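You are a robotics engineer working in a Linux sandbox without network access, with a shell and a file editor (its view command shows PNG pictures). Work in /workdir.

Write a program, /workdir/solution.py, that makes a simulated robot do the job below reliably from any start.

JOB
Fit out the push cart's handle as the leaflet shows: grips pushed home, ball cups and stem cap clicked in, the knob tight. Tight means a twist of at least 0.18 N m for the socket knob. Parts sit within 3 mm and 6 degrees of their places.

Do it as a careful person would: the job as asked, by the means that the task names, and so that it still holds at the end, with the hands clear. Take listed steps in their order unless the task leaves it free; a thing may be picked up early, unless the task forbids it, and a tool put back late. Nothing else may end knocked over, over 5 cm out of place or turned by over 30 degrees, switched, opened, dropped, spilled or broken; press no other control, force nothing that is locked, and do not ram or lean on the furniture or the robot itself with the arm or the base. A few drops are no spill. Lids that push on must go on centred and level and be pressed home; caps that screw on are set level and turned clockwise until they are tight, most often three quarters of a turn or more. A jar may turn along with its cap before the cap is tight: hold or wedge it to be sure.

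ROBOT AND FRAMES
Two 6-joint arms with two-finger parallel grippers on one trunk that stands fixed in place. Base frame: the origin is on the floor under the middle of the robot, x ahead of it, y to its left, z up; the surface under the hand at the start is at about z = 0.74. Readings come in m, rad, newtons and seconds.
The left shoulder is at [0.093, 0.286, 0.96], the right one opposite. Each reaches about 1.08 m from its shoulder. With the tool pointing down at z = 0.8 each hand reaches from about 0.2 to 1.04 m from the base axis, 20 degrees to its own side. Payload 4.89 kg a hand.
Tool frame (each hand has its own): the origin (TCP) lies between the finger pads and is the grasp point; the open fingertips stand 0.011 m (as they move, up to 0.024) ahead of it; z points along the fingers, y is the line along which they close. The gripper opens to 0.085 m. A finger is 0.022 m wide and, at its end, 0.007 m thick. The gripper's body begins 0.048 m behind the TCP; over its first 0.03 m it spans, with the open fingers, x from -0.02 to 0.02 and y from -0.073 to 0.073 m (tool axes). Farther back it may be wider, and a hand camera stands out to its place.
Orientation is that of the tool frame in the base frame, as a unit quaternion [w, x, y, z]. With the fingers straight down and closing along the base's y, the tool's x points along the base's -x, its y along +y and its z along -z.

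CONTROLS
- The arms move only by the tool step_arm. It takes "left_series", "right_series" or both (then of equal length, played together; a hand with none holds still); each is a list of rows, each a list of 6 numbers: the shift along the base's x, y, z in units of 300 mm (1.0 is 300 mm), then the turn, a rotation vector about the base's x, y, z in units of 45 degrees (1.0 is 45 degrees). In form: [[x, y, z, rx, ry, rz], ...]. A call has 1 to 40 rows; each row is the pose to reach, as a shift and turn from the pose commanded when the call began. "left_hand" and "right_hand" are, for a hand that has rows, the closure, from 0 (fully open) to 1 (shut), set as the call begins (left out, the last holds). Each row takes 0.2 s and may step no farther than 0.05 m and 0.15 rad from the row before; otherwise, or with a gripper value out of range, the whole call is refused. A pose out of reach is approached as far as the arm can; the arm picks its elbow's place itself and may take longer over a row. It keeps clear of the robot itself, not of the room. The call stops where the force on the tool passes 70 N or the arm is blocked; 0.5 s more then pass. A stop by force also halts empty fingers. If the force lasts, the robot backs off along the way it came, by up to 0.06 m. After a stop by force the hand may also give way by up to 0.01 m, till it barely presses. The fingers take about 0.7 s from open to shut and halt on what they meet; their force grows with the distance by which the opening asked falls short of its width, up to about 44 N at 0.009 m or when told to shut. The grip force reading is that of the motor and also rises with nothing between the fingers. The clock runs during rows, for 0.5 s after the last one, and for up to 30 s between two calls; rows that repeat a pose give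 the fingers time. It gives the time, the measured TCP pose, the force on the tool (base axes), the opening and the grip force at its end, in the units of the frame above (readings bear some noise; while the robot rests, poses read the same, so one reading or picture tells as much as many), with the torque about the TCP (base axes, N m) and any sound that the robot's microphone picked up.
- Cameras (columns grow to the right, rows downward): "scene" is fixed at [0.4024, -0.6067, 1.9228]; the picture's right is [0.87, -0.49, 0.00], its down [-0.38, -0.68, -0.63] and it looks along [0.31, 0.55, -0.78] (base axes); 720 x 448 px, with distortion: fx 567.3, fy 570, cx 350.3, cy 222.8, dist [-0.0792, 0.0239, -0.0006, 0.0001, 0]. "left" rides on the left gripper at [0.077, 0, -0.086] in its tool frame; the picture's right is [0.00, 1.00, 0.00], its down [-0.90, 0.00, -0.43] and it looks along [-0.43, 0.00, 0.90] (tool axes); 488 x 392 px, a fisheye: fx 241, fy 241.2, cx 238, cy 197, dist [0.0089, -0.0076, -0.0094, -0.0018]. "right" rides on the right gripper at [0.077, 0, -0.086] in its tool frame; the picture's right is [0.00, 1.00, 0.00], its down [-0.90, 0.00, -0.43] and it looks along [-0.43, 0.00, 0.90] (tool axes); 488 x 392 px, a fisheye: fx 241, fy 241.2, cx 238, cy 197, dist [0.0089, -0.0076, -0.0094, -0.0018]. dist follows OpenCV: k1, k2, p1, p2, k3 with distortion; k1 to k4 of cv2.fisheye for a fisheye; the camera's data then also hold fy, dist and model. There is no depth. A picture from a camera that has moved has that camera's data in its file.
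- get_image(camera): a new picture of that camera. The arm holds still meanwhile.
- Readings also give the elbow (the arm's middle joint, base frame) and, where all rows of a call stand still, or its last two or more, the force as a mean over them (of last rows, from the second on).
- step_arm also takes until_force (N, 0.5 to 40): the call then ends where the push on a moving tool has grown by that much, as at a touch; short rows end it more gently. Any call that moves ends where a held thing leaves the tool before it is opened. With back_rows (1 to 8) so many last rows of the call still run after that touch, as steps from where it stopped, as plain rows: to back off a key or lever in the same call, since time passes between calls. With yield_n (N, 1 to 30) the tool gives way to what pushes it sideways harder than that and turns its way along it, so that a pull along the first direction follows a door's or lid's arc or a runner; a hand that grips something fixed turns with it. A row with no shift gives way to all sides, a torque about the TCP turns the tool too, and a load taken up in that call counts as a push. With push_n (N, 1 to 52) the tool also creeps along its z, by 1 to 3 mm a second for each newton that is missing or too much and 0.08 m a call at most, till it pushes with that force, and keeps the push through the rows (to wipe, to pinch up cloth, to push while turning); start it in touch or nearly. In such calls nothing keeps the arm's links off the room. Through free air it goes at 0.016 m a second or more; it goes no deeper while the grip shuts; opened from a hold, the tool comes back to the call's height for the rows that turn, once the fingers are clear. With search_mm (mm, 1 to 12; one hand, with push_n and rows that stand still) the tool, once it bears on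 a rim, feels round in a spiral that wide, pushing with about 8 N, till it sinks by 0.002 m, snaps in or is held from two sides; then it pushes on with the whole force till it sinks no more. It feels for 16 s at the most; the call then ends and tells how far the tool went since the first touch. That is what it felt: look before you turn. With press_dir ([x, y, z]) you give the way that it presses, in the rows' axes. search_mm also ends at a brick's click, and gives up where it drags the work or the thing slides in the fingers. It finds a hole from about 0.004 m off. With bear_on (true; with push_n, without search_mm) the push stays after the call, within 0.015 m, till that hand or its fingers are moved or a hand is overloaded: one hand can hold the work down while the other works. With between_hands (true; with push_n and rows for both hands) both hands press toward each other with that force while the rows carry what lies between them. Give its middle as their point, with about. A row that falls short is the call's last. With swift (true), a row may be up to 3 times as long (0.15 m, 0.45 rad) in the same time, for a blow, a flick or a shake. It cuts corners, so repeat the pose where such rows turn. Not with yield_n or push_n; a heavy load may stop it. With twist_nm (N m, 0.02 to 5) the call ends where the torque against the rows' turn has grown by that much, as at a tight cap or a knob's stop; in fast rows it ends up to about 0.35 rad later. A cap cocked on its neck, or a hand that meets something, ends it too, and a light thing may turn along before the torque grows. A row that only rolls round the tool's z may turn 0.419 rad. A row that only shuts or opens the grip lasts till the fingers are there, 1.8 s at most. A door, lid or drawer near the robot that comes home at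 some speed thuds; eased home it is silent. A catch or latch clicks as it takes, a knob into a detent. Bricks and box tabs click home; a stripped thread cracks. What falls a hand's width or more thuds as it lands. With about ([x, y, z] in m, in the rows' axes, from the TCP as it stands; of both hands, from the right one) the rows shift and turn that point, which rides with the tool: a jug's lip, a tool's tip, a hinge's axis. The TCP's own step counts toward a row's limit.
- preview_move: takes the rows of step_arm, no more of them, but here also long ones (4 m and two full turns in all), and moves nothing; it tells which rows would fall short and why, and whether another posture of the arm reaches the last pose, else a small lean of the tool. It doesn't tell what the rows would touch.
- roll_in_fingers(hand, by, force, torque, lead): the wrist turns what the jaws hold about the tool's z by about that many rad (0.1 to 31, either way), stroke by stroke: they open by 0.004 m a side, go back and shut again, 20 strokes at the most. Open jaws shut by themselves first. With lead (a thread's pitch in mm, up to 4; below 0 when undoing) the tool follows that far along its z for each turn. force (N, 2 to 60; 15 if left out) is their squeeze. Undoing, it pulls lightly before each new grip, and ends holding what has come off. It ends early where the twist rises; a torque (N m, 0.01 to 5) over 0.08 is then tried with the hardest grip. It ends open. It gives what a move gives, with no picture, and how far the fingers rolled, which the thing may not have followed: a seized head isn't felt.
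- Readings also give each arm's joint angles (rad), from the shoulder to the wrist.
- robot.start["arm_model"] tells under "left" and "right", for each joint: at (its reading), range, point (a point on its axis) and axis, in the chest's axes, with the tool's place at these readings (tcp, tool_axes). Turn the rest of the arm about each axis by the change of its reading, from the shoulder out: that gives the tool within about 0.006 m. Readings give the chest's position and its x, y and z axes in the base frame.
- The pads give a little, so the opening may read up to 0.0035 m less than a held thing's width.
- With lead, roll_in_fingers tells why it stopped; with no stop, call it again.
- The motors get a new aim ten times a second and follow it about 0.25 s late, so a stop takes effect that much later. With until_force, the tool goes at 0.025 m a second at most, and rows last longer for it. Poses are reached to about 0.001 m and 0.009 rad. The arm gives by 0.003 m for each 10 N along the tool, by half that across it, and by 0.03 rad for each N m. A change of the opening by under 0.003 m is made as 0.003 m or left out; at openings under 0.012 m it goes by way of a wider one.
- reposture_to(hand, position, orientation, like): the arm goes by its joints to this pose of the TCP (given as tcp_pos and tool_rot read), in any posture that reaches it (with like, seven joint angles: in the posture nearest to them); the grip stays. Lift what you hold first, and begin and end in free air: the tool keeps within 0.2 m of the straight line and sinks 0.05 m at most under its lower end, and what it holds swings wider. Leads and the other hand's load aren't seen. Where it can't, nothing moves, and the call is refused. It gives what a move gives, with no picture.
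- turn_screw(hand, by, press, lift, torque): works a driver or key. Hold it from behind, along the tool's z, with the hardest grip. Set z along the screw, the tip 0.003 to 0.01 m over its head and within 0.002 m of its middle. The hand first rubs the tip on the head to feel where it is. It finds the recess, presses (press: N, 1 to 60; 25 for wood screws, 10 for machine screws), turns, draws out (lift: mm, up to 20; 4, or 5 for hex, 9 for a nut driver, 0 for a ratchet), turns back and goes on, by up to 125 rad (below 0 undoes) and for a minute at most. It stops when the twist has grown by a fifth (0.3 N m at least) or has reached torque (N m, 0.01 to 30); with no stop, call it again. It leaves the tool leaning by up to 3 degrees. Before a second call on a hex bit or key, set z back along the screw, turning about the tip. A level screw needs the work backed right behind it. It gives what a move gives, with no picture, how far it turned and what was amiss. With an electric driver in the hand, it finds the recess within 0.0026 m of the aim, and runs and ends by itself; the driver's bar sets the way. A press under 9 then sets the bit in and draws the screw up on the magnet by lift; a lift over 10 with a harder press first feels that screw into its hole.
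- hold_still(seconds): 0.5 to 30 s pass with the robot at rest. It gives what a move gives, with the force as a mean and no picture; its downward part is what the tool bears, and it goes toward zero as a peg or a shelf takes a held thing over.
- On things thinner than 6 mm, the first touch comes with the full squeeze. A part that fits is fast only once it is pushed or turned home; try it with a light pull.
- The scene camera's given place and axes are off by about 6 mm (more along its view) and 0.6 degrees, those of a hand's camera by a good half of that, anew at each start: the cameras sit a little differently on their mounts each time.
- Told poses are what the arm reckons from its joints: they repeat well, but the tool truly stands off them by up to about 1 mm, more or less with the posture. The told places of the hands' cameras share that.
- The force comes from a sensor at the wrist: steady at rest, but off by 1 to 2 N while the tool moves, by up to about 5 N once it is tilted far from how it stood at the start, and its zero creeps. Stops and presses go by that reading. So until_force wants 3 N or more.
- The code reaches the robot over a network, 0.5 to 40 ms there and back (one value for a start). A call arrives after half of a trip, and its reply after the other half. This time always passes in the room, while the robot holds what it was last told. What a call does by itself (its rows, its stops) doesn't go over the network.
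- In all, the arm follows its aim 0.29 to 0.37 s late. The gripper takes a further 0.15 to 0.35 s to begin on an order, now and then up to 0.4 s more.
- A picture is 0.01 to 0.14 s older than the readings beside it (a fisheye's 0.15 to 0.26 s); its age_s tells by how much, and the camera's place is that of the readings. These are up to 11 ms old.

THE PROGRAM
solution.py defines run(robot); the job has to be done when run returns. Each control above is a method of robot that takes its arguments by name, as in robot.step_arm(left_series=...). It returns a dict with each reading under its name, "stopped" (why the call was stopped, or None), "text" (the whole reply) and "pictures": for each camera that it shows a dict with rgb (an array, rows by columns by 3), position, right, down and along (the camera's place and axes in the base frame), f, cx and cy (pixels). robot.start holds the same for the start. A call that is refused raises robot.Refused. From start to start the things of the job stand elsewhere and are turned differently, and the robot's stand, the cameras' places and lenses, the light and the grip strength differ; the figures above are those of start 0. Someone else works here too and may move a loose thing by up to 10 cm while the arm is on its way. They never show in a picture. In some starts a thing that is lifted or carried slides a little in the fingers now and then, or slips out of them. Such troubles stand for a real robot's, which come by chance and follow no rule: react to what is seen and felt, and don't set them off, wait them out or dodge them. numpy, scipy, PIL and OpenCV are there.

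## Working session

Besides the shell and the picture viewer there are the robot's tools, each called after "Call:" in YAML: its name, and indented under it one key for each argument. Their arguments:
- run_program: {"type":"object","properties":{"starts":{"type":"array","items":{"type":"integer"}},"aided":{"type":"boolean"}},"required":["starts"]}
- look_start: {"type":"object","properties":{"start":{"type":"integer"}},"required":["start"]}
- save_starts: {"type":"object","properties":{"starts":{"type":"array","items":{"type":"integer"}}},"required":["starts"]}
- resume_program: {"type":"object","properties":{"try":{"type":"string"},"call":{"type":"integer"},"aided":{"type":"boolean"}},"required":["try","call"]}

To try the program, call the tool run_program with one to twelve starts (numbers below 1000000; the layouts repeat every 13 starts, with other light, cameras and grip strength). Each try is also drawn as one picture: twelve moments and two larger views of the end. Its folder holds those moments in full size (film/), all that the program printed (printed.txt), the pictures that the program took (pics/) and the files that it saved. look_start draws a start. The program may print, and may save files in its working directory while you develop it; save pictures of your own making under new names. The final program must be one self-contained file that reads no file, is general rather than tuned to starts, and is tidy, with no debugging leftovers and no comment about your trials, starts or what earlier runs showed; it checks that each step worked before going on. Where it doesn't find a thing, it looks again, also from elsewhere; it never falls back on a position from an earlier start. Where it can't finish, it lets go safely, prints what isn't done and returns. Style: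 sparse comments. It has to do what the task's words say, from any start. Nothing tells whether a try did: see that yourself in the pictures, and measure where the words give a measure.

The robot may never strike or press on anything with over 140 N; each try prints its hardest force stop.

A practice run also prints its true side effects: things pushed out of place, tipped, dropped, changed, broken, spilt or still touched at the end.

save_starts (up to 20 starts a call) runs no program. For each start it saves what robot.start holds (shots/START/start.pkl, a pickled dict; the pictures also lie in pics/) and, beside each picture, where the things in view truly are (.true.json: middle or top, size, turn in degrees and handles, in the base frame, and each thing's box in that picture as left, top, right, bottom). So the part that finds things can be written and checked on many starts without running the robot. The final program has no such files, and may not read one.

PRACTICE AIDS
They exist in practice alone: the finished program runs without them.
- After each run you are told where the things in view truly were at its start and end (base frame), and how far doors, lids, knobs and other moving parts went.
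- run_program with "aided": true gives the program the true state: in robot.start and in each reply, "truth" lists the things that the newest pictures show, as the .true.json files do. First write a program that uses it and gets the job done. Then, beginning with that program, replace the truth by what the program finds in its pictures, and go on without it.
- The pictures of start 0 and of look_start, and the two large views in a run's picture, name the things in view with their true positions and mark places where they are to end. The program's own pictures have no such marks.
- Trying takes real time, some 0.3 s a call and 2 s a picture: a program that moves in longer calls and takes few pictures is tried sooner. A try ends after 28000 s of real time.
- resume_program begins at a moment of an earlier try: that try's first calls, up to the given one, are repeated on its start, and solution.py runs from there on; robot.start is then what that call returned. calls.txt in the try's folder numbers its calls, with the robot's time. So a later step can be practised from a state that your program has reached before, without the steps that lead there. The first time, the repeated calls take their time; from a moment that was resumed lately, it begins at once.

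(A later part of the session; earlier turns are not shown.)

```bash
cd /workdir && cat p5_hands.py; cat build.py
```

```text
# ---------------------------------------------------------------- the arms

DOWN = np.diag([-1.0, 1.0, -1.0])
OPEN = 0.085
GIVE = 0.6 * MM          # per newton


class Trouble(Exception):
    """A step did not go as planned."""


class DeadEnd(Exception):
    """Trying again will not help."""


def pointing(yaw, pitch=0.0):
    """Tool axes with the fingers down, closing across the heading yaw and swung toward it by pitch."""
    return turn(yaw * UP) @ turn([0, -pitch, 0]) @ DOWN


@dataclass
class Posture:
    bearing: float           # of the arm's plane
    stretch: float           # from the shoulder to the wrist
    roll: float
    fold: float              # 1 where the wrist's axes line up
    joints: np.ndarray       # points in the wrist's housings


class Hand:
    def __init__(self, rig, side):
        self.rig, self.side = rig, side
        self.sign = 1 if side == "left" else -1
        self.base = np.array(rig.reply["chest position"]) + rig.reply["arm_model"][side]["point"][0]
        self.home = frame([0.62, 0.42 * self.sign + 0.04, 1.0], pointing(0))
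        self.eye = Eye()
        self.bias = np.zeros(6)
        self.part = self.held = None

    def reading(self, name):
        return np.array(self.rig.reply[f"{self.side}_{name}"], float)

    @property
    def told(self):
        return frame(self.reading("tcp_pos"), Rotation.from_quat(np.roll(self.reading("tool_rot"), -1)).as_matrix())

    @property
    def tool(self):
        return nudged(self.told, self.bias)

    @property
    def width(self):
        return float(self.reading("gripper_width"))

    def look(self):
        reply = self.rig.call("get_image", camera=self.side)
        view = View(reply["pictures"][self.side], self.eye, self.width)
        self.bias = between(self.told, view.tool)
        if self.eye.cast is None:
            view.learn_cast()
        return view

    def posture(self, pose):
        wrist = pose[:3, 3] - 0.242 * pose[:3, 2] - self.base
        bearing = np.arctan2(wrist[1], wrist[0]) + self.sign * np.arcsin(0.134 / max(norm(wrist[:2]), 0.134))
        side = heading(bearing + np.pi / 2)
        link = unit(np.cross(pose[:3, 2], side))
        joints = wrist + np.array([0 * link, -0.1 * link] + [self.sign * out * side - 0.1 * link for out in (0.067, 0.134)])
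        roll = np.arctan2(-pose[:3, 0] @ np.cross(link, pose[:3, 2]), -pose[:3, 0] @ link)
        return Posture(bearing, norm(joints[-1]), roll, abs(pose[:3, 2] @ side), self.base + joints)

    def reaches(self, pose):
        posture = self.posture(pose)
        return 0.25 < posture.stretch < 0.803 and abs(posture.roll) < 2.8 and posture.fold < 0.9

    def _spread(self, pose):
        """A pose as position, lean from straight down, and yaw counted the way that the wrist can turn."""
        lean = swing(-UP, pose[:3, 2])
        posture = self.posture(pose)
        wound = posture.bearing + posture.roll
        return np.r_[pose[:3, 3], lean, wound + wrap(yaw_of(turn(-lean) @ pose[:3, :3] @ DOWN) - wound)]

    def line(self, start, end, stride):
        """Poses from start, which is left out, to end."""
        a, b = self._spread(start), self._spread(end)
        count = int(max(norm(b[:3] - a[:3]) / stride, (norm(b[3:6] - a[3:6]) + abs(b[6] - a[6])) / 0.135)) + 1
        return [frame(row[:3], turn(row[3:6]) @ pointing(row[6])) for row in np.linspace(a, b, count + 1)[1:]]

    def order(self, poses, opening=None, start=None):
        start = self.tool if start is None else start
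        rows = [(between(start, pose) / np.repeat([0.3, np.pi / 4], 3)).tolist() for pose in poses]
        order = {f"{self.side}_series": rows}
        if opening is not None:
            order[f"{self.side}_hand"] = float(np.clip(1 - opening / OPEN, 0, 1))
        return order

    def play(self, poses, opening=None, start=None, **options):
        """Runs through the poses, a row each; returns why the arm was stopped, if it was.
        Rows count from the last aim; where the tool is held away from that, give it as start."""
        start = self.tool if start is None else start
        while poses:
            count = min([40, len(poses)] + [k for k, pose in enumerate(poses) if norm(between(start, pose)[3:]) > 2.6])
            stopped = self.rig.call("step_arm", **self.order(poses[:count], opening, start), **options)["stopped"]
            if stopped and "left the tool" in stopped:
                raise Trouble("the part left the fingers")
            if stopped:
                return stopped
            start, poses = poses[count - 1], poses[count:]
        return None

    def move(self, *goals, opening=None, stride=0.04, rest=0):
        """Goes through free air by way of the goals."""
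        poses, last = [], self.tool
        for goal in goals:
            if norm(between(last, goal)) > 1e-5:
                poses += poses[-1:] + self.line(last, goal, stride)
            last = goal
        self.follow((poses or [last]) + [last] * rest, opening)

    def follow(self, poses, opening=None):
        stopped = self.play(poses, opening)
        miss = between(self.tool, poses[-1])
        if stopped or norm(miss[:3]) > 0.015 or norm(miss[3:]) > 0.1:
            raise Trouble(f"the {self.side} arm did not arrive: {stopped or 'it fell short'}")

    def settle(self, goal):
        """Takes out what is left of the error after a move."""
        for _ in range(2):
            if norm(between(self.tool, goal)[:3]) > 0.5 * MM:
                self.move(goal)

    def feel(self, goal, force, stride=5 * MM):
        """Goes to the goal, or until it touches; returns whether it did touch."""
        return bool(self.play(self.line(self.tool, goal, stride) + [goal], until_force=force))

    def push(self, way, force, far=0.0):
        """Pushes until the force is met, at most far and as much as the arm gives; returns whether it was met."""
        return self.feel(shifted(self.tool, way * (far + (force + 4) * GIVE)), force, 3 * MM)

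    def search(self, way, radius_mm):
        self.play([self.tool] * 2, push_n=10, press_dir=way.tolist(), search_mm=radius_mm)
        self.push(way, 4, 5 * MM)

    def jaws(self, opening):
        self.play([self.tool], opening)

    def grips(self, kind):
        """Whether the opening is that of a part; foam gives, and a fallen part may be held where it is slimmer."""
        least = {GRIPS: 20, TEES: 2, BRUSHES: 9, TUBES: 27, CAPS: 11, CUPS: 19, KNOBS: 19}.get(kind, kind.width - 2.8)
        return least < self.width / MM < kind.width + 2.8


class Rig:
    def __init__(self, robot):
        self.robot, self.reply = robot, robot.start
        self.hands = [Hand(self, "left"), Hand(self, "right")]
        self.snaps = 0

    def call(self, name, **arguments):
        try:
            self.reply = {**self.reply, **getattr(self.robot, name)(**arguments)}
        except self.robot.Refused as refusal:
            raise Trouble(f"{name} was refused: {refusal}") from refusal
        self.snaps += any(line.startswith("heard") and "snap" in line for line in self.reply["text"].splitlines())
        return self.reply

    def move_both(self, goals):
        lines = [hand.line(hand.tool, goal, 0.04) for hand, goal in zip(self.hands, goals)]
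        count = max(map(len, lines)) + 2
        lines = [[hand.tool] + line + line[-1:] * (count - len(line)) for hand, line in zip(self.hands, lines)]
        for k in range(0, count, 20):
            orders = [hand.order(line[k + 1:k + 21], OPEN, line[k]) for hand, line in zip(self.hands, lines)]
            if self.call("step_arm", **orders[0], **orders[1])["stopped"]:
                raise Trouble(f"the arms were stopped: {self.reply['stopped']}")
import sys,re
# usage: build.py final | build.py [only=a,b] [state=path] [drops=0.5] [tilt=15] [seed=0]
read=lambda f:open(f'/workdir/{f}.py').read()
src=''.join(map(read,('p1_geometry','p2_models','p3_vision','p4_finding','p5_hands','p6_plan','p7_job')))
o=dict(a.split('=') for a in sys.argv[1:] if '=' in a)
if 'final' in sys.argv: src=re.sub(r'(?m)^ *\[?(log|show|note)\(.*\n','',src)
else:
    src+=read('hooks')+f"ONLY={o['only'].split(',') if 'only' in o else []!r}\nRESUME={open(o['state'],'rb').read() if 'state' in o else None!r}\n"
    src+=f"DROPS={o.get('drops',0)}\nSLIDES={o.get('slides',0)}\nALWAYS={o.get('always',0)}\nSEED={o.get('seed',0)}\n"
compile(src,'solution.py','exec')
open('/workdir/solution.py','w').write(src)
```

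```bash
cd /workdir && sed -n 1,78p p6_plan.py; echo .......; sed -n 124,213p p6_plan.py; echo .......; sed -n 255,420p p6_plan.py
```

```text
# ---------------------------------------------------------------- planning

ROOMY, TIGHT = 7 * MM, 1.5 * MM


@dataclass(eq=False)
class Part:
    kind: Kind
    pose: np.ndarray
    lost: bool = False       # its pose is only where it was last known
    strayed: bool = False    # it has had to be found again
    seated: bool = False
    failures: list = field(default_factory=list)    # tool poses in which it could not be taken or seated

    @property
    def fallen(self):
        return tilt_of(self.pose) > 30

    @property
    def middle(self):
        return carry(self.pose, self.kind.shape.middle)


@dataclass
class Plan:
    hand: Hand
    grasp: np.ndarray        # the tool in the part's frame
    spin: np.ndarray         # relabels the part's pose by one of its symmetries
    goal: np.ndarray
    opening: float
    room: float
    cost: float


def clearance(points, poses, things, limit=0.015):
    """The least gap between the points, carried by each of the poses, and the things."""
    least = limit
    for pose in poses:
        world = carry(pose, points)
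        low, high = world.min(0) - limit, world.max(0) + limit
        for shape, place in things:
            middle = carry(place, shape.middle)
            if norm(middle - np.clip(middle, low, high)) < shape.radius:
                least = min(least, shape.distances(place, world, limit).min())
    return least


def wrist_room(hand, poses, things):
    joints = np.vstack([hand.posture(pose).joints for pose in poses])
    return min(clearance(joints, [np.eye(4)], things, 0.1), joints[:, 2].min() - BENCH) - 0.068


def hand_room(hand, poses, opening, things):
    """How far the arm keeps off the things; the fingertips may come closer to the bench."""
    points = hand_points(round(opening / MM))
    floor = min((points @ pose[2, :3]).min() + pose[2, 3] for pose in poses) - BENCH
    room = min(6 * floor - 3 * MM, wrist_room(hand, poses[:1], things))
    for pose in poses:
        room = room if room < 0 else min(room, clearance(points, [pose], things))
    return room


def hidden(shape, pose, tool, things):
    """The share of a shape that the things hide from the camera of a hand."""
    points, eye = carry(pose, shape.core[::4]), (tool @ MOUNT)[:3, 3]
    return np.any([other.pierced(place, eye, points) for other, place in things], 0).mean()


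def raised(pose, *heights):
    return [shifted(pose, height * MM * UP) for height in heights]


def spins(period):
    return [frame(yaw=angle * DEG) for angle in range(0, 360, period or 15)]


.......
    lowers = (0,) if seating else (0, -8, 8) if kind in SQUAT else (0, 20, 35)
    if kind in PEGS and not seating:
        yield from pinches(part) if tilt_of(pose) < 150 else ()
        return
    if kind in (CAPS, CUPS, KNOBS) and abs(tilt_of(pose) - 90) < 20:
        for yaw in (90, 270):
            yield inv(pose) @ frame(part.middle + (ahead - 3 * MM) * UP, pointing(bearing + yaw * DEG)), 6
    for yaw, pitch, lower in itertools.product(range(0, 360, 30 if tilt_of(pose) > 150 else 180),
                                               np.arange(-60, 61, 7.5), lowers):
        axes = pointing(bearing + yaw * DEG, pitch * DEG)
        lower += 12 * (kind is TEES)
        hold = carry(pose, np.array([kind.hold[0], 0, kind.hold[2] - lower]) * MM) + kind.hold[1] * MM * axes[:, 1]
        tool = frame(hold + (6 * MM - ahead) * axes[:, 2], axes)
        rest = resting_tilt(kind, inv(pose) @ tool)
        if rest == 0:
            tool = shifted(tool, max((kind.tip - lower) * MM - carry(inv(pose) @ tool, tips)[:, 2].min(), 0) * pose[:3, 2])
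        grasp = inv(pose) @ shifted(tool, max(floor - carry(tool, tips)[:, 2].min(), 0) * UP)
        if kind is not LIDS and (rest == 0 or not seating):
            yield grasp, (pitch / 50) ** 2 + ((180 - tilt_of(grasp) - rest) / 50) ** 2 + rest / 20 + abs(lower) / (8 if kind in SQUAT else 60)


def symmetries(part, seating):
    """Ways to relabel a part's pose before it is taken, each with a cost."""
    if part.fallen:
        return [(np.eye(4), 0)]
    rolls = (0, 12, -12, 20, -20) if part.kind is GRIPS and not seating else (0,)
    period = 12 if part.kind is KNOBS and not seating else part.kind.period
    return [(spin @ frame(axes=turn([roll * DEG, 0, 0])), abs(roll) / 40 + 0.5 * (period == 12 and k % 6 > 0))
            for k, spin in enumerate(spins(period)) for roll in rolls]


def placings(kind, goal, grasp, seating):
    """Poses that will do for a goal, each with a cost. A part that has to be laid down had best lie crosswise."""
    if seating:
        return [(goal @ spin, 0) for spin in spins(360 if kind.keyed else 0)]
    rest = resting_tilt(kind, grasp) * DEG
    side = unit(np.cross(UP, grasp[:3, 2]) + [1e-6, 0, 0])
    turned = [(spin[:3, :3] @ goal[:3, :3] @ turn(rest * side), spin) for spin in spins(0)]
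    return [(frame([*(goal[:3, 3] - axes @ kind.shape.middle)[:2], BENCH - (kind.shape.points @ axes[2]).min()], axes),
             abs(axes[0, 2]) + 0.5 * kind.keyed * (not rest) * abs(wrap(yaw_of(spin), (kind.period or 1) * DEG)))
            for axes, spin in turned]


def way_out(kind, seat):
    return -seat[:3, 0] if kind is GRIPS else UP


def lined_up(kind, seat):
    """Where a part is held before its seat; the drink holder's wall has to pass the console's edge on the way there."""
    out = kind.entry + (15 if kind in PEGS else 12)
    return shifted(seat, (out * way_out(kind, seat) - 6 * (kind is HOLDERS) * seat[:3, 0]) * MM)


def lane(kind, seat):
    """A part's poses on its way into its seat."""
    return [shifted(seat, way_out(kind, seat) * out * MM) for out in np.arange(0, kind.entry + 22, 14)]


def kinship(tool, other):
    """1 where two poses of a hand bring the fingers to the same places, falling toward 0 as they differ."""
    across, along = np.clip((tool[:3, 1:3] * other[:3, 1:3]).sum(0), -1, 1)
    angle = np.arccos(abs(across)) + np.arccos(along)
    return np.exp(-(norm(tool[:3, 3] - other[:3, 3]) / 0.015) ** 2 - (angle / 0.6) ** 2)


def best_of(hand, options, room_of, failures, least=TIGHT):
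    """Of triples of a cost, a label and tool poses, the one that the hand reaches most easily and with room."""
    ranked = []
    for cost, label, poses in options:
        failed = sum(kinship(poses[0], failure) for failure in failures)
        if failed < 1.7 and all(map(hand.reaches, poses[:1] + raised(poses[-1], 0, 70))):
            posture = hand.posture(poses[-1])
            cost += 3 * failed + 0.25 * abs(posture.roll) + 10 * max(posture.stretch - 0.76, 0)
            ranked.append((cost, label, poses))
    best = (np.inf, None, -np.inf)
    for cost, label, poses in sorted(ranked, key=lambda entry: entry[0]):
        if cost < best[0]:
            room = room_of(label, poses)
            cost += 300 * max(ROOMY - room, 0)
            if room > least and cost < best[0]:
                best = (cost, label, room)
    return best


def plan_moves(hands, part, places, things, seating):
    """The best way to take a part to each place that it can be taken to; a place is a goal for each hand."""
    kind, width = part.kind, part.kind.width * MM
    holder = [hand for hand in hands if hand.part is part]
    grasps = [(inv(holder[0].held), 0)] if holder else sorted(
        fallen_grasps(part, seating) if part.fallen else standing_grasps(kind, seating), key=lambda entry: entry[1])
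.......
def touches(part):
    """Poses in which the shut fingertips bear on a ridge of a part, each with a cost."""
    shape, ahead = part.kind.shape, finger_joints(0)[1]
    skin, spots = (carry(part.pose, shape.skin(spacing * MM)) for spacing in (1.5, 4))
    ridge = [spot for spot in spots if skin[norm((skin - spot)[:, :2], axis=1) < 5 * MM, 2].max() < spot[2] + 1.6 * MM]
    stances = ((0, 0), (0, 8), (0, -8), (15, -11), (30, -11), (45, -11))
    for spot, yaw, (pitch, edge) in itertools.product(ridge[::len(ridge) // 40 + 1], range(0, 360, 30), stances):
        axes = pointing(yaw * DEG, pitch * DEG)
        cost = pitch / 45 + 0.2 * bool(edge) + norm((spot - skin.mean(0))[:2]) / shape.radius
        yield frame(spot - axes @ [edge, 0, ahead] * MM, axes), cost


def plan_drag(hands, part, things, edge):
    """A hand, its pose and a level shift with which it draws a part out into the open; or None."""
    skin, options = part.kind.shape.skin(4 * MM), []
    needed = min(clearance(skin, [part.pose], things) - 1.5 * MM, MM)

    def hemmed(shift):
        place = part.middle + shift
        reach = min(norm((place - hand.base)[:2]) for hand in hands)
        room = clearance(skin, raised(shifted(part.pose, shift), 0, 25, 50), things, 0.06)
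        return -60 * room + 25 * max(reach - 0.86, 0) + 60 * max(edge + 0.1 - place[0], 0) + 3 * norm(shift)

    for way in map(heading, np.arange(0, 360, 15) * DEG):
        rolls = part.fallen * (part.kind is not SOCKETS) * norm(np.cross(way, part.pose[:3, 2]))
        for far in range(5, 81, 5):
            if clearance(skin, [shifted(part.pose, way * far * MM)], things) < needed:
                break
            options += [(hemmed(way * far * MM) + 0.5 * rolls, way * far * MM)] * (far % 20 == 0)
    free = ((hand, tool) for tool, _ in sorted(touches(part), key=lambda entry: entry[1]) for hand in hands
            if all(map(hand.reaches, raised(tool, 0, 60))) and hand_room(hand, raised(tool, 0, 12, 25, 40), 0, things) > TIGHT
            and sum(kinship(tool, failure) for failure in part.failures) < 0.7)
    stances = list(itertools.islice(free, 24))
    for (_, shift), (hand, tool) in itertools.product(sorted(options, key=lambda entry: entry[0])[:20], stances):
        track = [shifted(tool, share * shift) for share in np.linspace(0.1, 1, 10)] + raised(shifted(tool, shift), 20, 40)
        if all(map(hand.reaches, track)) and hand_room(hand, track, 0, things) > TIGHT:
            return hand, tool, shift
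    return None


def crowding(part, plan, others, gap):
    """The other parts that come within gap of the hand or the part as it is taken and seated."""
    kind, route = part.kind, lane(part.kind, plan.goal)
    sweeps = [(hand_points(round(plan.opening / MM)), raised(part.pose @ plan.spin @ plan.grasp, 0, 12, 25, 45)),
              (hand_points(round(kind.width + 6)), [pose @ plan.grasp for pose in route]),
              (kind.shape.skin(4 * MM), route)]
    return [other for other in others
            if any(clearance(points, poses, [(other.kind.shape, other.pose)]) < gap for points, poses in sweeps)]


def way_clear(hand, part, things):
    """The level shift that draws a held part out from under whatever overhangs it."""
    skin = part.kind.shape.skin(4 * MM)
    needed = min(clearance(skin, [part.pose], things) - 0.5 * MM, TIGHT)

    def overhead(shift):
        return clearance(skin, raised(shifted(part.pose, shift), 6, 14, 22, 32, 45), things)

    if overhead(np.zeros(3)) > needed:
        return np.zeros(3)
    for far, angle in itertools.product(range(10, 91, 10), range(0, 360, 20)):
        path = [heading(angle * DEG) * gone * MM + 2 * MM * UP for gone in range(5, far + 1, 5)]
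        if overhead(path[-1]) > 4 * MM and clearance(skin, [shifted(part.pose, gone) for gone in path], things) > needed \
                and hand_room(hand, [shifted(hand.tool, gone) for gone in path], hand.width, things) > TIGHT:
            return path[-1]
    return np.zeros(3)


class Relief:
    """A plan of how high the things stand, each widened by a margin."""

    CELL, LOW, SIZE = 4 * MM, np.array([0.2, -0.9]), (320, 500)

    def __init__(self, things):
        top = np.full(self.SIZE, BENCH)
        for shape, pose in things:
            points = carry(pose, shape.skin(self.CELL))
            np.maximum.at(top, self.cells(points), points[:, 2])
        self.top = maximum_filter(top, 7)
        self.foot = minimum_filter(self.top, 17)

    def cells(self, points):
        index = np.clip((points[..., :2] - self.LOW) / self.CELL, 0, np.array(self.SIZE) - 1).astype(int)
        return index[..., 0], index[..., 1]

    def lift(self, cloud):
        """For each set of points, how far it has to go up to pass over everything."""
        return (self.top[self.cells(cloud)] - cloud[..., 2]).max(-1) + 0.011


def swept(hand, poses, opening):
    """For each pose, points on the hand, on the wrist's housings and on what it holds."""
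    points = hand_points(round(opening / MM))[::2]
    if hand.part:
        points = np.vstack([points, carry(hand.held, hand.part.kind.shape.skin(4 * MM))])
    housing = sphere(0.068, 40)
    return np.array([np.vstack([carry(pose, points), *(hand.posture(pose).joints[:, None] + housing)]) for pose in poses])


def high_route(hand, goal, opening, things):
    """The corners of a way up, across and down to the goal."""
    poses = [hand.tool] + hand.line(hand.tool, goal, 0.02)
    needed = Relief(things).lift(swept(hand, poses, opening)) + [pose[2, 3] for pose in poses]
    height = np.clip(needed.max() + 0.004, 0.8, 1.04)
    return [shifted(pose, max(height - pose[2, 3], 0) * UP) for pose in (hand.tool, goal)] + [goal]


def low_route(hand, goal, things, edge):
    """Poses along a curve on which the held part stays close over what is below it, and away from the bench's edge."""
    poses, relief = [hand.tool] + hand.line(hand.tool, goal, 0.013), Relief(things)
    cloud, places = swept(hand, poses, hand.width), np.array([pose[:3, 3] for pose in poses])
    load = np.array([carry(pose @ hand.held, hand.part.kind.shape.middle) for pose in poses])
    share, span = np.linspace(0, 1, len(poses))[:, None], norm(places[-1, :2] - places[0, :2])
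    best, route = np.inf, None
    for x, y in itertools.product(sorted(np.arange(-4, 5) / 10 * span, key=abs), repeat=2):
        sway = 4 * share * (1 - share) * [x, y, 0]
        needed = maximum_filter(places[:, 2] + relief.lift(cloud + sway[:, None]), 3)
        needed[[0, -1]] = np.maximum(needed[[0, -1]], places[[0, -1], 2])
        heights = np.minimum(np.maximum.accumulate(needed), np.maximum.accumulate(needed[::-1])[::-1])
        sway[:, 2] = np.minimum(heights, 1.04) - places[:, 2]
        track = load + sway
        fall = cloud[..., 2].min(1) + sway[:, 2] - relief.foot[relief.cells(track)]
        risk = (fall + 0.01) * (1 + 3 * ramp(track[:, 0] - edge, 0.2, 0.06))
        cost = risk @ norm(np.gradient(track, axis=0), axis=1)
        bent = list(map(shifted, poses, sway))
        if route is None or cost < best and track[:, 1].max() < 0.56 and all(map(hand.reaches, bent)):
            best, route = cost, bent
    corners = [hand.tool, *route, goal]
    return [pose for a, b in zip(corners, corners[1:]) if norm(between(a, b)) > 1e-4 for pose in hand.line(a, b, 0.022)]


def viewpoints(hands, place, things, space, height):
    """Up to three hands and poses, outside a space, from which a place is seen well and from different sides."""
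    options = []
    for hand, yaw, (out, pitch) in itertools.product(hands, range(0, 360, 30), ((-0.04, 0), (0.025, 0), (0.1, 20))):
        poses = (frame(place - out * heading(yaw * DEG) + high * UP, pointing(yaw * DEG, pitch * DEG))
                 for high in height + np.arange(0, 0.13, 0.018))
        pose = next((pose for pose in poses if all(map(hand.reaches, raised(pose, 0, 30)))
                     and hand_room(hand, raised(pose, 0, 30), OPEN, things + [space]) > 0.01), None)
        if pose is not None:
            ray = (pose @ MOUNT)[:3, 3] - place
            cost = 3 * norm(ray) + hidden(SPECK, frame(place), pose, things) + 0.4 * hands.index(hand)
            options.append((cost, hand, pose, unit(ray)))
    chosen = []
    for _ in options[:3]:
        chosen.append(min(options, key=lambda option: option[0] - 1.5 * min(
            [0.7] + [norm(option[3] - other[3]) for other in chosen])))
    return sorted(((hand, pose) for _, hand, pose, _ in chosen), key=lambda pair: (pair[0].side, pair[0].posture(pair[1]).roll))


def stroke_start(hand, seat, grasp, things):
    """The knob's pose from which a clockwise stroke of one lobe leaves the fingers the most room."""
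    poses = [seat @ frame(yaw=-angle * DEG) for angle in range(0, 360, 6)]
    rooms = [hand_room(hand, [tool], (KNOBS.width + 8) * MM, things) - 0.001 * abs(hand.posture(tool).roll)
             if hand.reaches(tool) else -1 for tool in (pose @ grasp for pose in poses)]
    return poses[np.argmax([np.roll(rooms, -k)[:13].min() for k in range(len(poses))])]
```

```bash
cd /workdir && sed -n 1,300p p7_job.py
```

```text
# ---------------------------------------------------------------- the job

FAR_CORNER = np.array([1.12, 0.6])
SEARCH_ORDER = [BALLS, LIDS, SOCKETS, CAPS, CUPS, BRUSHES, TEES, PENCILS, HOLDERS, GRIPS, TUBES, KNOBS]
GRIP_LANES = Shape([slab(BAR_X - 35, BAR_X + 35, -BAR_END - 125, BAR_END + 125, -50, 60)])
TIGHT_TWIST = 0.3
SURE = 0.66


def vantage(x, y, z, yaw=0, pitch=0):
    return frame([x, y, z], pointing(yaw * DEG, pitch * DEG))


def upright(part):
    """A part's pose; for a tee in its rack, without the lean that the jaws will take out of it."""
    if part.kind is not TEES or part.fallen:
        return part.pose
    return pivoted(part.pose, swing(part.pose[:3, 2], UP), np.array(TEES.hold) * MM)


def in_place(kind, pose, goal):
    """Whether a part is seen in its seat; a tee has play in its hole."""
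    axis = 0 if kind is GRIPS else 2
    lean = 0 if kind is BALLS else np.arccos(min(abs(pose[:3, axis] @ goal[:3, axis]), 1))
    off = norm(carry(pose, kind.shape.middle) - carry(goal, kind.shape.middle))
    play = 1.6 if kind is TEES else 1
    return off < 3.3 * play * MM and lean < 5.5 * play * DEG


class Job:
    def __init__(self, robot):
        self.rig = Rig(robot)
        self.hands = self.rig.hands
        self.parts, self.fixtures, self.console = [], [], {}
        self.corner = AREA_LOW

    @property
    def bench(self):
        return BENCHTOP, frame([*self.corner, BENCH])

    def things(self, hand=None, but=(), loose=True):
        console = self.console.get(hand or self.hands[0])
        return [(shape, console) for shape in (CONSOLE, BOARD, STUDS) if console is not None] + self.fixtures + [
            (part.kind.shape, part.pose) for part in self.parts
            if part not in but and not part.lost and (loose or part.seated)]

    def filled(self, kinds):
        return [(kind.shape, self.console[self.hands[0]] @ seat) for kind in kinds for seat in kind.seats]

    def plan_seating(self, part, seat, things):
        if part.fallen and part.kind not in PEGS:
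            return None
        goals = {hand: self.console[hand] @ seat for hand in self.hands}
        return next(plan_moves(self.hands, part, [goals], things, True), None)

    # ------------------------------------------------------------ looking

    def first_look(self):
        views = []
        for x, apart in ((0.8, 0.28), (0.7, 0.2), (0.88, 0.38)):
            self.rig.move_both([vantage(x, 0.12 + hand.sign * apart, 0.97) for hand in self.hands])
            views += [hand.look() for hand in self.hands]
            rough = spot(views, CONSOLE, frame(DECK * UP, yaw=-45 * DEG), 90 * DEG, cell=4 * MM, most=1)
            if rough:
                return views, rough[0][0]
        raise DeadEnd("the console was not found")

    def survey(self):
        """Measures the console with each hand's camera, and finds the parts."""
        left, right = self.hands
        views, console = self.first_look()
        close = {left: [vantage(0.03, 0.04, 0.11), vantage(0.03, 0.03, 0.1, -80), vantage(0.07, 0.03, 0.1, -10, 28),
                        vantage(-0.01, 0.11, 0.1, 70)],
                 right: [vantage(0.025, -0.075, 0.11, 10), vantage(0.01, -0.065, 0.11, 90),
                         vantage(0.07, -0.07, 0.11, 25, 28), vantage(-0.01, -0.15, 0.11, -50)]}
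        wide = {left: [vantage(0.92, 0.42, 0.92, 0, 20), vantage(0.72, 0.38, 0.93)],
                right: [vantage(0.92, -0.24, 0.93, 0, 25), vantage(0.72, -0.25, 0.95, -20)]}
        for near, far in ((left, right), (right, left)):
            own = []
            for pose, other in itertools.zip_longest(close[near], wide[far]):
                goals = {near: console @ pose, far: far.tool if other is None else other}
                self.rig.move_both([goals[left], goals[right]])
                own.append(near.look())
                views += own[-1:] + ([] if other is None else [far.look()])
            measured = calibrate(own, console)
            if measured is None:
                raise Trouble("the console was not seen clearly")
            self.console[near] = measured
            log("calibration", near.side, measured[:3, 3], near.eye.seat * 1e3)
        self.corner = spot_bench_corner(views)
        for kind in SEARCH_ORDER:
            poses = find(views, kind, self.things(), self.corner, FAR_CORNER, len(kind.seats))
            self.parts += [Part(kind, pose) for pose in poses]
            self.parts += [Part(kind, console, lost=True) for _ in kind.seats[len(poses):]]
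        self.fixtures += spot_leaflet(views, self.things())
        for kinds, margin, height in (([BALLS], 24, 12), (PEGS, 21, 20)):
            row = [part.pose for part in self.parts if part.kind in kinds and not part.lost]
            self.fixtures += [rack_under(row, margin, height)] if len(row) > 1 else []
        log("missing", [part.kind.name for part in self.parts if part.lost])
        return True

    def look_from(self, hand, pose, avoid=()):
        self.travel(hand, pose, OPEN, avoid=avoid)
        return hand.look()

    def look_around(self, part, place, height):
        """Looks at a place from three sides, and keeps clear of the part whichever way up it may be there."""
        hands = sorted(self.hands, key=lambda hand: abs(hand.base[1] - place[1]))
        tall = np.ptp(part.kind.shape.points[:, 2])
        space = Shape([rod(45, 0, max(place[2] - BENCH + tall / 2, tall) / MM)]), frame([*place[:2], BENCH])
        return [self.look_from(hand, pose, [space])
                for hand, pose in viewpoints(hands, place, self.things(but=[part]), space, height)]

    def inspect(self, part, place, guesses=()):
        """Looks closely at a place; returns the part's pose if it is there, and how sure that is."""
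        known, views = self.things(but=[part]), self.look_around(part, place, 0.065)
        pose, support = fit_anyhow(views, part.kind, known, self.bench, place, guesses) if len(views) > 1 else (None, 0)
        log("inspected", part.kind.name, place, len(views), None if pose is None else (carry(pose, part.kind.shape.middle).round(4).tolist(), round(tilt_of(pose))), keep(part, place, known, len(views)))
        [show(view, [] if pose is None else [(part.kind.shape, pose)], f"inspect{k}") for k, view in enumerate(views)]
        return pose, support

    def search(self, part, views=()):
        """Finds a part again, near where it was or else anywhere on the bench; returns whether it did."""
        kind, near, views, tried, best = part.kind, part.middle[:2], list(views), [], 0
        part.lost = part.strayed = True
        for reach in (0.18, 1.0):
            if reach < 1:
                views += self.look_around(part, np.r_[np.clip(near, self.corner, [0.92, 0.56]), BENCH + 0.02], 0.16)
            else:
                views += [self.look_from(self.hands[y < 0.09], vantage(x, y, 0.96, 0, pitch))
                          for y in (0.45, 0.22, -0.02, -0.26) for x, pitch in ((0.7, 0), (0.9, 20))]
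            low, high = np.maximum(near - reach, self.corner), np.minimum(near + reach, FAR_CORNER)
            for lead in leads(views, kind, self.things(), self.bench, low, high):
                if best < SURE and all(norm(lead - other) > 0.025 for other in tried):
                    tried.append(lead)
                    pose, support = self.inspect(part, lead)
                    if support > best:
                        part.pose, best = pose, support
            if best > (SURE if kind.shape.colour == "dark" and part.fallen else 0):
                break
        part.lost = not best
        note("refound", self.hands[0], part) if best else 0
        return not part.lost

    def sight(self, hand, part):
        """Looks at a loose part from where the hand is; returns whether it is about where it was."""
        view, before = hand.look(), part.middle
        pose, quality = refine([view], part.kind, part.pose, self.things(hand, [part]), 5)
        log("sighted", part.kind.name, between(part.pose, pose) * 1e3, round(quality, 2))
        show(view, [(part.kind.shape, pose)], "take")
        if quality > 0.35:
            part.pose = pose
            return norm(part.middle - before) < 5 * MM
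        hover, opening, labelled = hand.tool, hand.width, part.pose
        if not self.search(part, [view]) or norm(part.middle - before) > 5 * MM or part.kind not in RACKED or part.fallen:
            return False
        part.pose = frame(part.pose[:3, 3], turn(swing(labelled[:3, 2], part.pose[:3, 2])) @ labelled[:3, :3])
        self.travel(hand, hover, opening)
        return True

    # ------------------------------------------------------------ carrying

    def travel(self, hand, goal, opening=None, avoid=()):
        for other in self.hands:
            if other is not hand and norm(between(other.tool, other.home)[:3]) > 0.02:
                self.hop(other, other.home, avoid=avoid)
        self.hop(hand, goal, opening, 2, avoid)

    def hop(self, hand, goal, opening=None, rest=0, avoid=()):
        things = [*self.things(hand, [hand.part]), *avoid]
        if hand.part:
            hand.follow(low_route(hand, goal, things, self.corner[0]) + [goal] * (rest + 1))
        else:
            corners = high_route(hand, goal, max(hand.width, opening or 0), things)
            hand.move(*corners, opening=opening, stride=0.045, rest=rest)

    def take(self, part, plan):
        hand, kind = plan.hand, part.kind
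        grasp = upright(part) @ plan.spin @ plan.grasp
        top = carry(part.pose, kind.shape.points)[:, 2].max()
        self.travel(hand, shifted(grasp, max(top + 0.036 - grasp[2, 3], 0.03) * UP), plan.opening)
        if not self.sight(hand, part):
            raise Trouble(f"the {kind.name} has moved")
        grasp = upright(part) @ plan.spin @ plan.grasp
        above = shifted(grasp, (hand.tool[2, 3] - grasp[2, 3] - 0.006) * UP)
        hand.move(above)
        if plan.room < 3 * MM or part.fallen:
            hand.settle(above)
        slim = kind in (TEES, PENCILS) and 60 < tilt_of(part.pose) < 120
        for _ in range(2):
            if hand.tool[2, 3] - grasp[2, 3] > (-1 if slim else 2) * MM:
                hand.feel(shifted(grasp, -4 * MM * slim * UP), 5 if slim else 6, 5 * MM if slim else 0.01)
        caught = hand.tool[2, 3] - grasp[2, 3] < (8 if part.fallen and kind in (TUBES, SOCKETS) else 3) * MM
        if caught:
            hand.jaws(26 * MM if kind is GRIPS else 0)
            log("grasp miss", between(hand.tool, grasp) * 1e3, hand.width)
            caught = hand.grips(kind)
        if not caught:
            part.failures.append(grasp)
            hand.jaws(plan.opening)
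            hand.move(above)
            raise Trouble(f"the {kind.name} was not caught")
        part.pose = part.pose @ plan.spin
        hand.part, hand.held = part, inv(hand.tool) @ part.pose
        hand.held[1, 3] -= (inv(hand.tool) @ grasp)[1, 3]
        note("grasped", hand)
        if kind not in PEGS or part.fallen:
            shift = way_clear(hand, part, self.things(hand, [part]))
            if shift.any():
                log("drawing out", shift * 1e3)
                hand.move(shifted(hand.tool, 2 * MM * UP), shifted(hand.tool, shift), stride=0.01)
        hand.move(shifted(hand.tool, (0.024 if kind in PEGS else 0.012) * UP), stride=0.012)

    def check_hold(self, hand, refit=refit_held):
        """Looks how the part sits in the fingers; returns the picture and how well the part was seen."""
        view, part = hand.look(), hand.part
        held, support = refit(view, part.kind, hand.held, self.things(hand, [part]))
        log("held", between(hand.held, held) * 1e3, round(support, 2))
        note("aim", hand)
        hand.held = held
        return view, support

    def let_go(self, hand):
        part = hand.part
        part.pose, hand.part = hand.tool @ hand.held, None
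        hand.jaws((part.kind.width + 6) * MM)
        hand.move(*raised(hand.tool, 15, 45), stride=0.02, rest=2)

    def set_down(self, hand, goal):
        """Puts the held part on the bench or back in its rack."""
        part = hand.part
        self.travel(hand, shifted(goal, 0.035 * UP) @ inv(hand.held))
        view, _ = self.check_hold(hand)
        show(view, [(part.kind.shape, view.tool @ hand.held)], "down")
        hand.move(shifted(goal, 0.025 * UP) @ inv(hand.held))
        hand.feel(shifted(goal, -0.008 * UP) @ inv(hand.held), 4)
        self.let_go(hand)
        part.lost = part.fallen or abs(part.pose[2, 3] - goal[2, 3]) > 4 * MM
        part.pose = frame([*part.pose[:2, 3], goal[2, 3]], goal[:3, :3])

    def free_places(self, part, things):
        """Places on the bench that stay clear of the whole job, the nearest first."""
        kind, console = part.kind, self.console[self.hands[0]]
        seat = console @ kind.seats[0]
        things = things + self.filled(STEPS)
        if not all(other.seated for other in self.parts if other.kind is GRIPS):
            things.append((GRIP_LANES, console))
        length, size = [kind.shape.radius] * 2 if kind in PEGS else np.ptp(kind.shape.points[:, :2], axis=0) / 2
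        low = self.corner + [size, length] + 0.02 + 0.05 * (part.fallen or kind is BALLS)
        grid = np.dstack(np.meshgrid(np.arange(low[0], 1.0, 0.015), np.arange(low[1], 0.56 - length, 0.015))).reshape(-1, 2)
        body = [end * (length - size) * seat[:3, 0] + (BENCH + z) * UP for end in (-1, 1) for z in (0.008, 0.03, 0.055)]
        room = np.min([shape.distances(pose, np.c_[grid, np.zeros(len(grid))] + point, 0.15)
                       for shape, pose in things for point in body], 0) - size
        cost = norm(grid - part.middle[:2], axis=1) + 0.5 * norm(grid - seat[:2, 3], axis=1) \
            + 6 * np.maximum((0.08 if part.fallen else 0.04) - room, 0)
        spots = [grid[k] for k in np.argsort(cost) if room[k] > (-0.015 if kind in PEGS else 0.012)]
        return [dict.fromkeys(self.hands, frame([*xy, BENCH], seat[:3, :3])) for xy in spots[:90:6] + spots[90:390:20]]

    def plan_aside(self, part, things, roundabout=False):
        """A move that turns a fallen part up or makes a part ready to fit; if roundabout, one that leads to that."""
        kind = part.kind
        later = things + self.filled(STEPS[:STEPS.index(kind)])
        plans = plan_moves(self.hands, part, self.free_places(part, things), things, False)
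        for plan in itertools.islice(plans, 4 if roundabout else None):
            moved = Part(kind, plan.goal)
            if (moved.fallen and tilt_of(moved.pose) < tilt_of(part.pose) - 40 or self.plan_seating(moved, kind.seats[0], later)
                    or roundabout and self.plan_aside(moved, things)):
                return plan
        return None

    def set_aside(self, part):
        """Moves a part to a free place; returns whether there was a way to."""
        things = self.things(but=[part])
        plan = self.plan_aside(part, things) or part.fallen and self.plan_aside(part, things, True)
        if plan:
            log("===== aside", part.kind.name, plan.hand.side, round(plan.room * 1e3, 1), plan.goal[:3, 3], pitches(part, plan), round(tilt_of(plan.goal)))
            self.take(part, plan)
            self.set_down(plan.hand, plan.goal)
        return bool(plan)

    def drag(self, part):
        """Draws a part that the fingers can't get round into the open, under their tips; returns whether there was a way."""
        plan = plan_drag(self.hands, part, self.things(but=[part]), self.corner[0])
        if plan:
            hand, tool, shift = plan
            log("===== drag", part.kind.name, hand.side, tool[:3, 3], round(180 - tilt_of(tool)), shift * 1e3)
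            part.failures.append(tool)
            self.travel(hand, *raised(tool, 30), 0)
            hand.feel(*raised(tool, -10), 4)
            hand.play(hand.line(hand.tool, shifted(hand.tool, shift), 4 * MM), push_n=5, press_dir=[0, 0, -1])
            hand.move(*raised(hand.tool, 5, 45), stride=0.01)
            part.pose, part.lost = shifted(part.pose, shift), True
        return bool(plan)

    # ------------------------------------------------------------ seating

    def short(self, hand, goal):
        """How many mm the held part is from home."""
```

```bash
cd /workdir && sed -n 301,570p p7_job.py
```

```text
        return between(goal, hand.tool @ hand.held)[:3] @ way_out(hand.part.kind, goal) / MM

    def feel_foot(self, hand, goal):
        """Finds the height of a held peg's foot by touching the console beside its hole."""
        kind = hand.part.kind
        beside = shifted(goal, (kind.entry * UP + 7 * hand.tool[:3, 1]) * MM) @ inv(hand.held)
        hand.move(*raised(beside, 15), rest=1)
        if not hand.feel(*raised(beside, -14), 3, 1.5 * MM):
            raise Trouble(f"the {kind.name} does not sit in the fingers as it should")
        log("foot", round(self.short(hand, goal) - kind.entry, 1))
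        hand.held = shifted(hand.held, (kind.entry - self.short(hand, goal)) * MM * UP @ hand.tool[:3, :3])
        hand.move(*raised(hand.tool, 8), lined_up(kind, goal) @ inv(hand.held), stride=0.01, rest=2)

    def aim(self, hand, goal, again):
        """Looks at the held part over its goal; returns the goal as this picture has it."""
        part, console = hand.part, self.console[hand]
        view, support = self.check_hold(hand, refit_peg if part.kind in PEGS else refit_held)
        if part.kind in PEGS and (again or not support):
            self.feel_foot(hand, goal)
            view, support = self.check_hold(hand, partial(refit_peg, felt=True))
        held = (part.kind.shape, view.tool @ hand.held)
        seen, sure = fit_pose([view], CONSOLE, console, steps(x=0.7, y=0.7, z=0.2), (2, 2),
                              self.things(hand, [part])[3:] + [held])
        log("console", between(console, seen) * 1e3, round(sure, 2))
        show(view, [held, (CONSOLE, seen)], "aim")
        if support < 0.35:
            raise Trouble(f"the {part.kind.name} does not sit in the fingers as it should")
        return seen @ inv(console) @ goal if sure > 0.4 else goal

    def enter(self, hand, goal):
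        """Leads the held part into its seat till it bears; returns the goal as last seen."""
        kind = hand.part.kind
        way = way_out(kind, goal)
        enough = {GRIPS: kind.entry - 8, KNOBS: 7.4, LIDS: 3, BALLS: 3}.get(kind, kind.entry / 2)
        for attempt, (ahead, aside) in enumerate(((0, 0), (0, 0), (1.6, 0), (-1.6, 0), (0, 1.2), (0, -1.2))):
            start = lined_up(kind, goal) @ inv(hand.held)
            hand.move(start, stride=0.01, rest=2) if attempt else self.travel(hand, start)
            side = hand.tool[:3, 1]
            seen = shifted(self.aim(hand, goal, attempt > 0), (ahead * np.cross(side, way) + aside * side) * MM)
            home = seen @ inv(hand.held)
            mouth = shifted(home, way * (kind.entry + 2.5) * MM)
            self.rig.snaps = 0
            touched = hand.feel(mouth, 5)
            if not touched:
                hand.settle(mouth)
                depth = {GRIPS: kind.entry - 15}.get(kind, -6) * MM
                touched = kind is TEES and hand.feel(shifted(home, way * (kind.entry - 4) * MM), 3, 1.5 * MM)
                touched = touched or hand.feel(shifted(home, way * depth), 8 if kind is GRIPS else 4)
            log("first touch", touched, round(self.short(hand, seen), 2), between(hand.tool, home) * 1e3)
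            if self.short(hand, seen) > enough and kind is not TEES:
                hand.search(-way, min(4 + 2 * attempt, 8))
                log("searched", round(self.short(hand, seen), 2), between(hand.tool, home) * 1e3)
            if self.short(hand, seen) <= enough:
                return seen
            hand.move(shifted(hand.tool, way * max(kind.entry + 8 - self.short(hand, seen), 8) * MM), stride=0.005)
        hand.part.failures.append(goal @ inv(hand.held))
        raise Trouble(f"the {kind.name} did not go in")

    def push_home(self, hand, goal):
        """Pushes a grip up to its collar, with a fresh hold as long as a gap shows and shrinks."""
        part, way, held, gap = hand.part, way_out(GRIPS, goal), hand.held, np.inf
        for force in (32, 40, 40):
            hand.jaws(0)
            hand.feel(shifted(hand.tool, -way * (self.short(hand, goal) + 16) * MM), force)
            log("pushed", round(self.short(hand, goal), 2))
            self.let_go(hand)
            view = hand.look()
            pose, support = fit_pose([view], GRIP, goal, [np.r_[way * MM, 0, 0, 0]] + steps(x=0.4, z=0.3, rx=0.3, rz=0.3),
                                     (40, 2), self.things(hand, [part]))
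            before, gap = gap, between(goal, pose)[:3] @ way
            log("gap", round(gap * 1e3, 1), round(support, 2))
            show(view, [(GRIP, pose)], "gap")
            if gap < (4 if before - gap < 0.7 * MM else 2.2) * MM:
                return
            grasp = shifted(goal, gap * way) @ inv(held)
            hand.move(*raised(grasp, 40, 0), opening=(GRIPS.width + 12) * MM, stride=0.01, rest=2)
            hand.part = part
        self.let_go(hand)
        raise DeadEnd("a foam grip does not go home")

    def click_in(self, hand, goal):
        """Presses a cup or the cap till it snaps: first in the jaws, then with the fingertips on its top."""
        kind = hand.part.kind
        hand.push(-UP, 28, 8 * MM)
        log("pressed", round(self.short(hand, goal), 2), self.rig.snaps)
        self.let_go(hand)
        opening = 26 * MM if kind is CUPS else 0
        top = carry(goal, kind.shape.points)[:, 2].max() + finger_joints(opening)[1] * MM
        pose = frame([*goal[:2, 3], top], turn(swing(hand.tool[:3, 2], -UP)) @ hand.tool[:3, :3])
        for force in (28, 38):
            if not self.rig.snaps:
                hand.move(*raised(pose, 14), opening=opening, stride=0.01, rest=3)
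                hand.push(-UP, force, 16 * MM)
                log("fingertips", (hand.tool[2, 3] - top) / MM, self.rig.snaps)
                hand.move(*raised(pose, 35), stride=0.02, rest=2)

    def tighten(self, hand, goal):
        """Turns the knob down a lobe at a time, and the last of the way by degrees."""
        grasp, aim = inv(hand.held), hand.tool
        start = frame([*goal[:2, 3], (hand.tool @ hand.held)[2, 3]], goal[:3, :3])
        idle = hand.reading("wrist_torque")[2]

        def pose(angle, down=0.0):
            return shifted(start, -(min(0.15 * stroke, 3) + down) * MM * UP) @ frame(yaw=-angle * DEG) @ grasp

        for stroke in range(50):
            angle = 0
            while angle < 70:
                arc = [pose(a, 1.5 * (stroke < 3)) for a in np.arange(72, angle, -6)[::-1]]
                stopped = hand.play(arc + [pose(72)], start=aim, twist_nm=0.25)
                aim, angle = (hand.tool, yaw_of(grasp @ inv(hand.tool) @ start) / DEG) if stopped else (pose(72), 72)
                twists = []
                while stopped and (len(twists) < 3 or twists[-1] > 0.11) and len(twists) < 20:
                    angle += 1.2
                    hand.play([pose(angle)] * 3, start=aim)
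                    aim = pose(angle)
                    twists.append(hand.reading("wrist_torque")[2] - idle)
                    log("twist", stroke, round(angle, 1), round(twists[-1], 2))
                    if sum(twists[-2:]) / 2 > TIGHT_TWIST:
                        self.let_go(hand)
                        return
            hand.jaws((KNOBS.width + 8) * MM)
            idle = (idle + hand.reading("wrist_torque")[2]) / 2
            hand.play([pose(a) for a in np.linspace(angle, 0, 12)[1:]], start=aim)
            aim = pose(0)
            hand.jaws(0)
            if not hand.grips(KNOBS):
                raise Trouble("the knob came off its stud")
        self.let_go(hand)
        raise DeadEnd("the knob does not get tight")

    def seat(self, part, plan):
        hand, kind, goal = plan.hand, part.kind, plan.goal
        if kind is KNOBS:
            goal = stroke_start(hand, goal, plan.grasp, self.things(hand, [part]))
        goal = self.enter(hand, goal)
        fasten = {GRIPS: self.push_home, CAPS: self.click_in, CUPS: self.click_in, KNOBS: self.tighten}.get(kind)
        fasten(hand, goal) if fasten else self.let_go(hand)
        if kind is KNOBS:
            goal = frame(goal[:3, 3], part.pose[:3, :3])
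        elif kind is not GRIPS:
            self.confirm(hand, part, goal)
        note("done", hand, part)
        part.pose, part.seated = goal, True

    def confirm(self, hand, part, goal):
        """Looks whether a part that has been let go sits in its seat; in doubt, from all sides."""
        kind, view, others = part.kind, hand.look(), self.things(hand, [part])
        pose, support = fit_pose([view], kind.shape, goal, steps(x=0.5, y=0.5, z=0.3, rx=1, ry=1), (2, 2), others)
        coloured = view.filling(kind.shape, pose, others)[1]
        log("seated", between(goal, pose) * 1e3, round(coloured, 2), round(support, 2))
        show(view, [(kind.shape, pose)], "done")
        heard = self.rig.snaps or kind not in (CAPS, CUPS)
        if heard and support > (0.4 if kind is TEES else 0.55) and coloured > 0.35 and in_place(kind, pose, goal):
            return
        pose, _ = self.inspect(part, carry(goal, kind.shape.middle), [goal])
        if pose is None or part.kind is not BALLS and pose[2, 2] < 0 or not in_place(kind, pose, goal):
            part.pose, part.lost, part.strayed = goal if pose is None else pose, pose is None, True
            raise Trouble(f"the {kind.name} does not sit in its place")

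    # ------------------------------------------------------------ the steps

    def advance(self, kind, seat):
        """Fits a part to the seat and returns True, or else moves one thing that stands in the way of that."""
        loose = sorted((part for part in self.parts if part.kind is kind and not part.seated),
                       key=lambda part: -part.strayed - part.pose[1, 3] * (np.sign(seat[1, 3]) if kind is GRIPS else 1))
        if not loose:
            part = Part(kind, self.console[self.hands[0]] @ seat)
            if not self.search(part):
                raise DeadEnd(f"no {kind.name} was found")
            self.parts.append(part)
            return False
        movable = [part for part in self.parts if not part.seated and (part.kind not in RACKED or part.strayed)]
        for part in loose:
            plan = self.plan_seating(part, seat, self.things(but=[part]))
            if plan and not crowding(part, plan, [other for other in movable if other is not part], 3 * MM):
                log("=====", kind.name, plan.hand.side, round(plan.room * 1e3, 1), round(plan.cost, 2), pitches(part, plan))
                self.take(part, plan)
                self.seat(part, plan)
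                return True
            if part.fallen and not plan and self.set_aside(part):
                return False
        for move, part in itertools.product((self.set_aside, self.drag), loose):
            others = [other for other in movable if other is not part]
            plan = self.plan_seating(part, seat, self.things(but=movable + [part]))
            crowd = crowding(part, plan, others, ROOMY) if plan else []
            if any(map(move, crowd + [part] * (part in movable))):
                return False
        raise DeadEnd(f"there is no way to get at the {kind.name}")

    def free_hemmed(self):
        """Moves a part aside that earlier steps would leave too little room to pick up; returns whether none is left."""
        for part in self.parts:
            earlier = self.filled(STEPS[:STEPS.index(part.kind)])
            if part.kind not in RACKED and clearance(part.kind.shape.points, [part.pose], earlier, 0.05) < 0.045:
                plan = self.plan_seating(part, part.kind.seats[0], self.things(loose=False) + earlier)
                if (plan is None or plan.room < 4 * MM) and self.set_aside(part):
                    return False
        return True

    def put_away(self, hand):
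        """Puts down what a hand still holds after a mishap."""
        part = hand.part
        if not hand.grips(part.kind):
            part.pose, part.lost, hand.part = hand.tool @ hand.held, True, None
            note("dropped", hand, part)
            return
        hand.move(shifted(hand.tool, 0.02 * UP))
        things = self.things(but=[part])
        places = [] if part.kind in RACKED else self.free_places(part, things)
        plan = next(plan_moves(self.hands, part, places, things, False), None)
        self.set_down(hand, plan.goal if plan else part.pose)

    def recover(self):
        for hand in self.hands:
            if hand.part:
                self.put_away(hand)
        for part in [part for part in self.parts if part.lost]:
            if not self.search(part):
                self.parts.remove(part)

    def persist(self, step, *arguments):
        """Repeats a step until it reports that it is done, and clears up after each mishap."""
        reason = "it makes no headway"
        for _ in range(12):
            try:
                self.recover()
                if step(*arguments):
                    return
            except Trouble as trouble:
                log("TROUBLE", trouble)
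                reason = trouble
        raise DeadEnd(reason)

    def withdraw(self):
        """Leaves both hands empty and clear of the work."""
        for hand in self.hands:
            with suppress(Trouble):
                if hand.part:
                    self.put_away(hand)
            with suppress(Trouble):
                if hand.part:
                    hand.feel(shifted(hand.tool, (BENCH - hand.tool[2, 3]) * UP), 4, 0.01)
                    self.let_go(hand)
            with suppress(Trouble):
                self.hop(hand, hand.home)


def run(robot):
    job = Job(robot)
    remaining = [(kind, seat) for kind in STEPS for seat in kind.seats]
    try:
        job.persist(job.survey)
        job.persist(job.free_hemmed)
        while remaining:
            job.persist(job.advance, *remaining[0])
            remaining.pop(0)
    except DeadEnd as reason:
        print(f"Stopped: {reason}. Not fitted: {', '.join(kind.name for kind, _ in remaining)}.")
    else:
        print("The handle is fitted out.")
    finally:
        job.withdraw()
```

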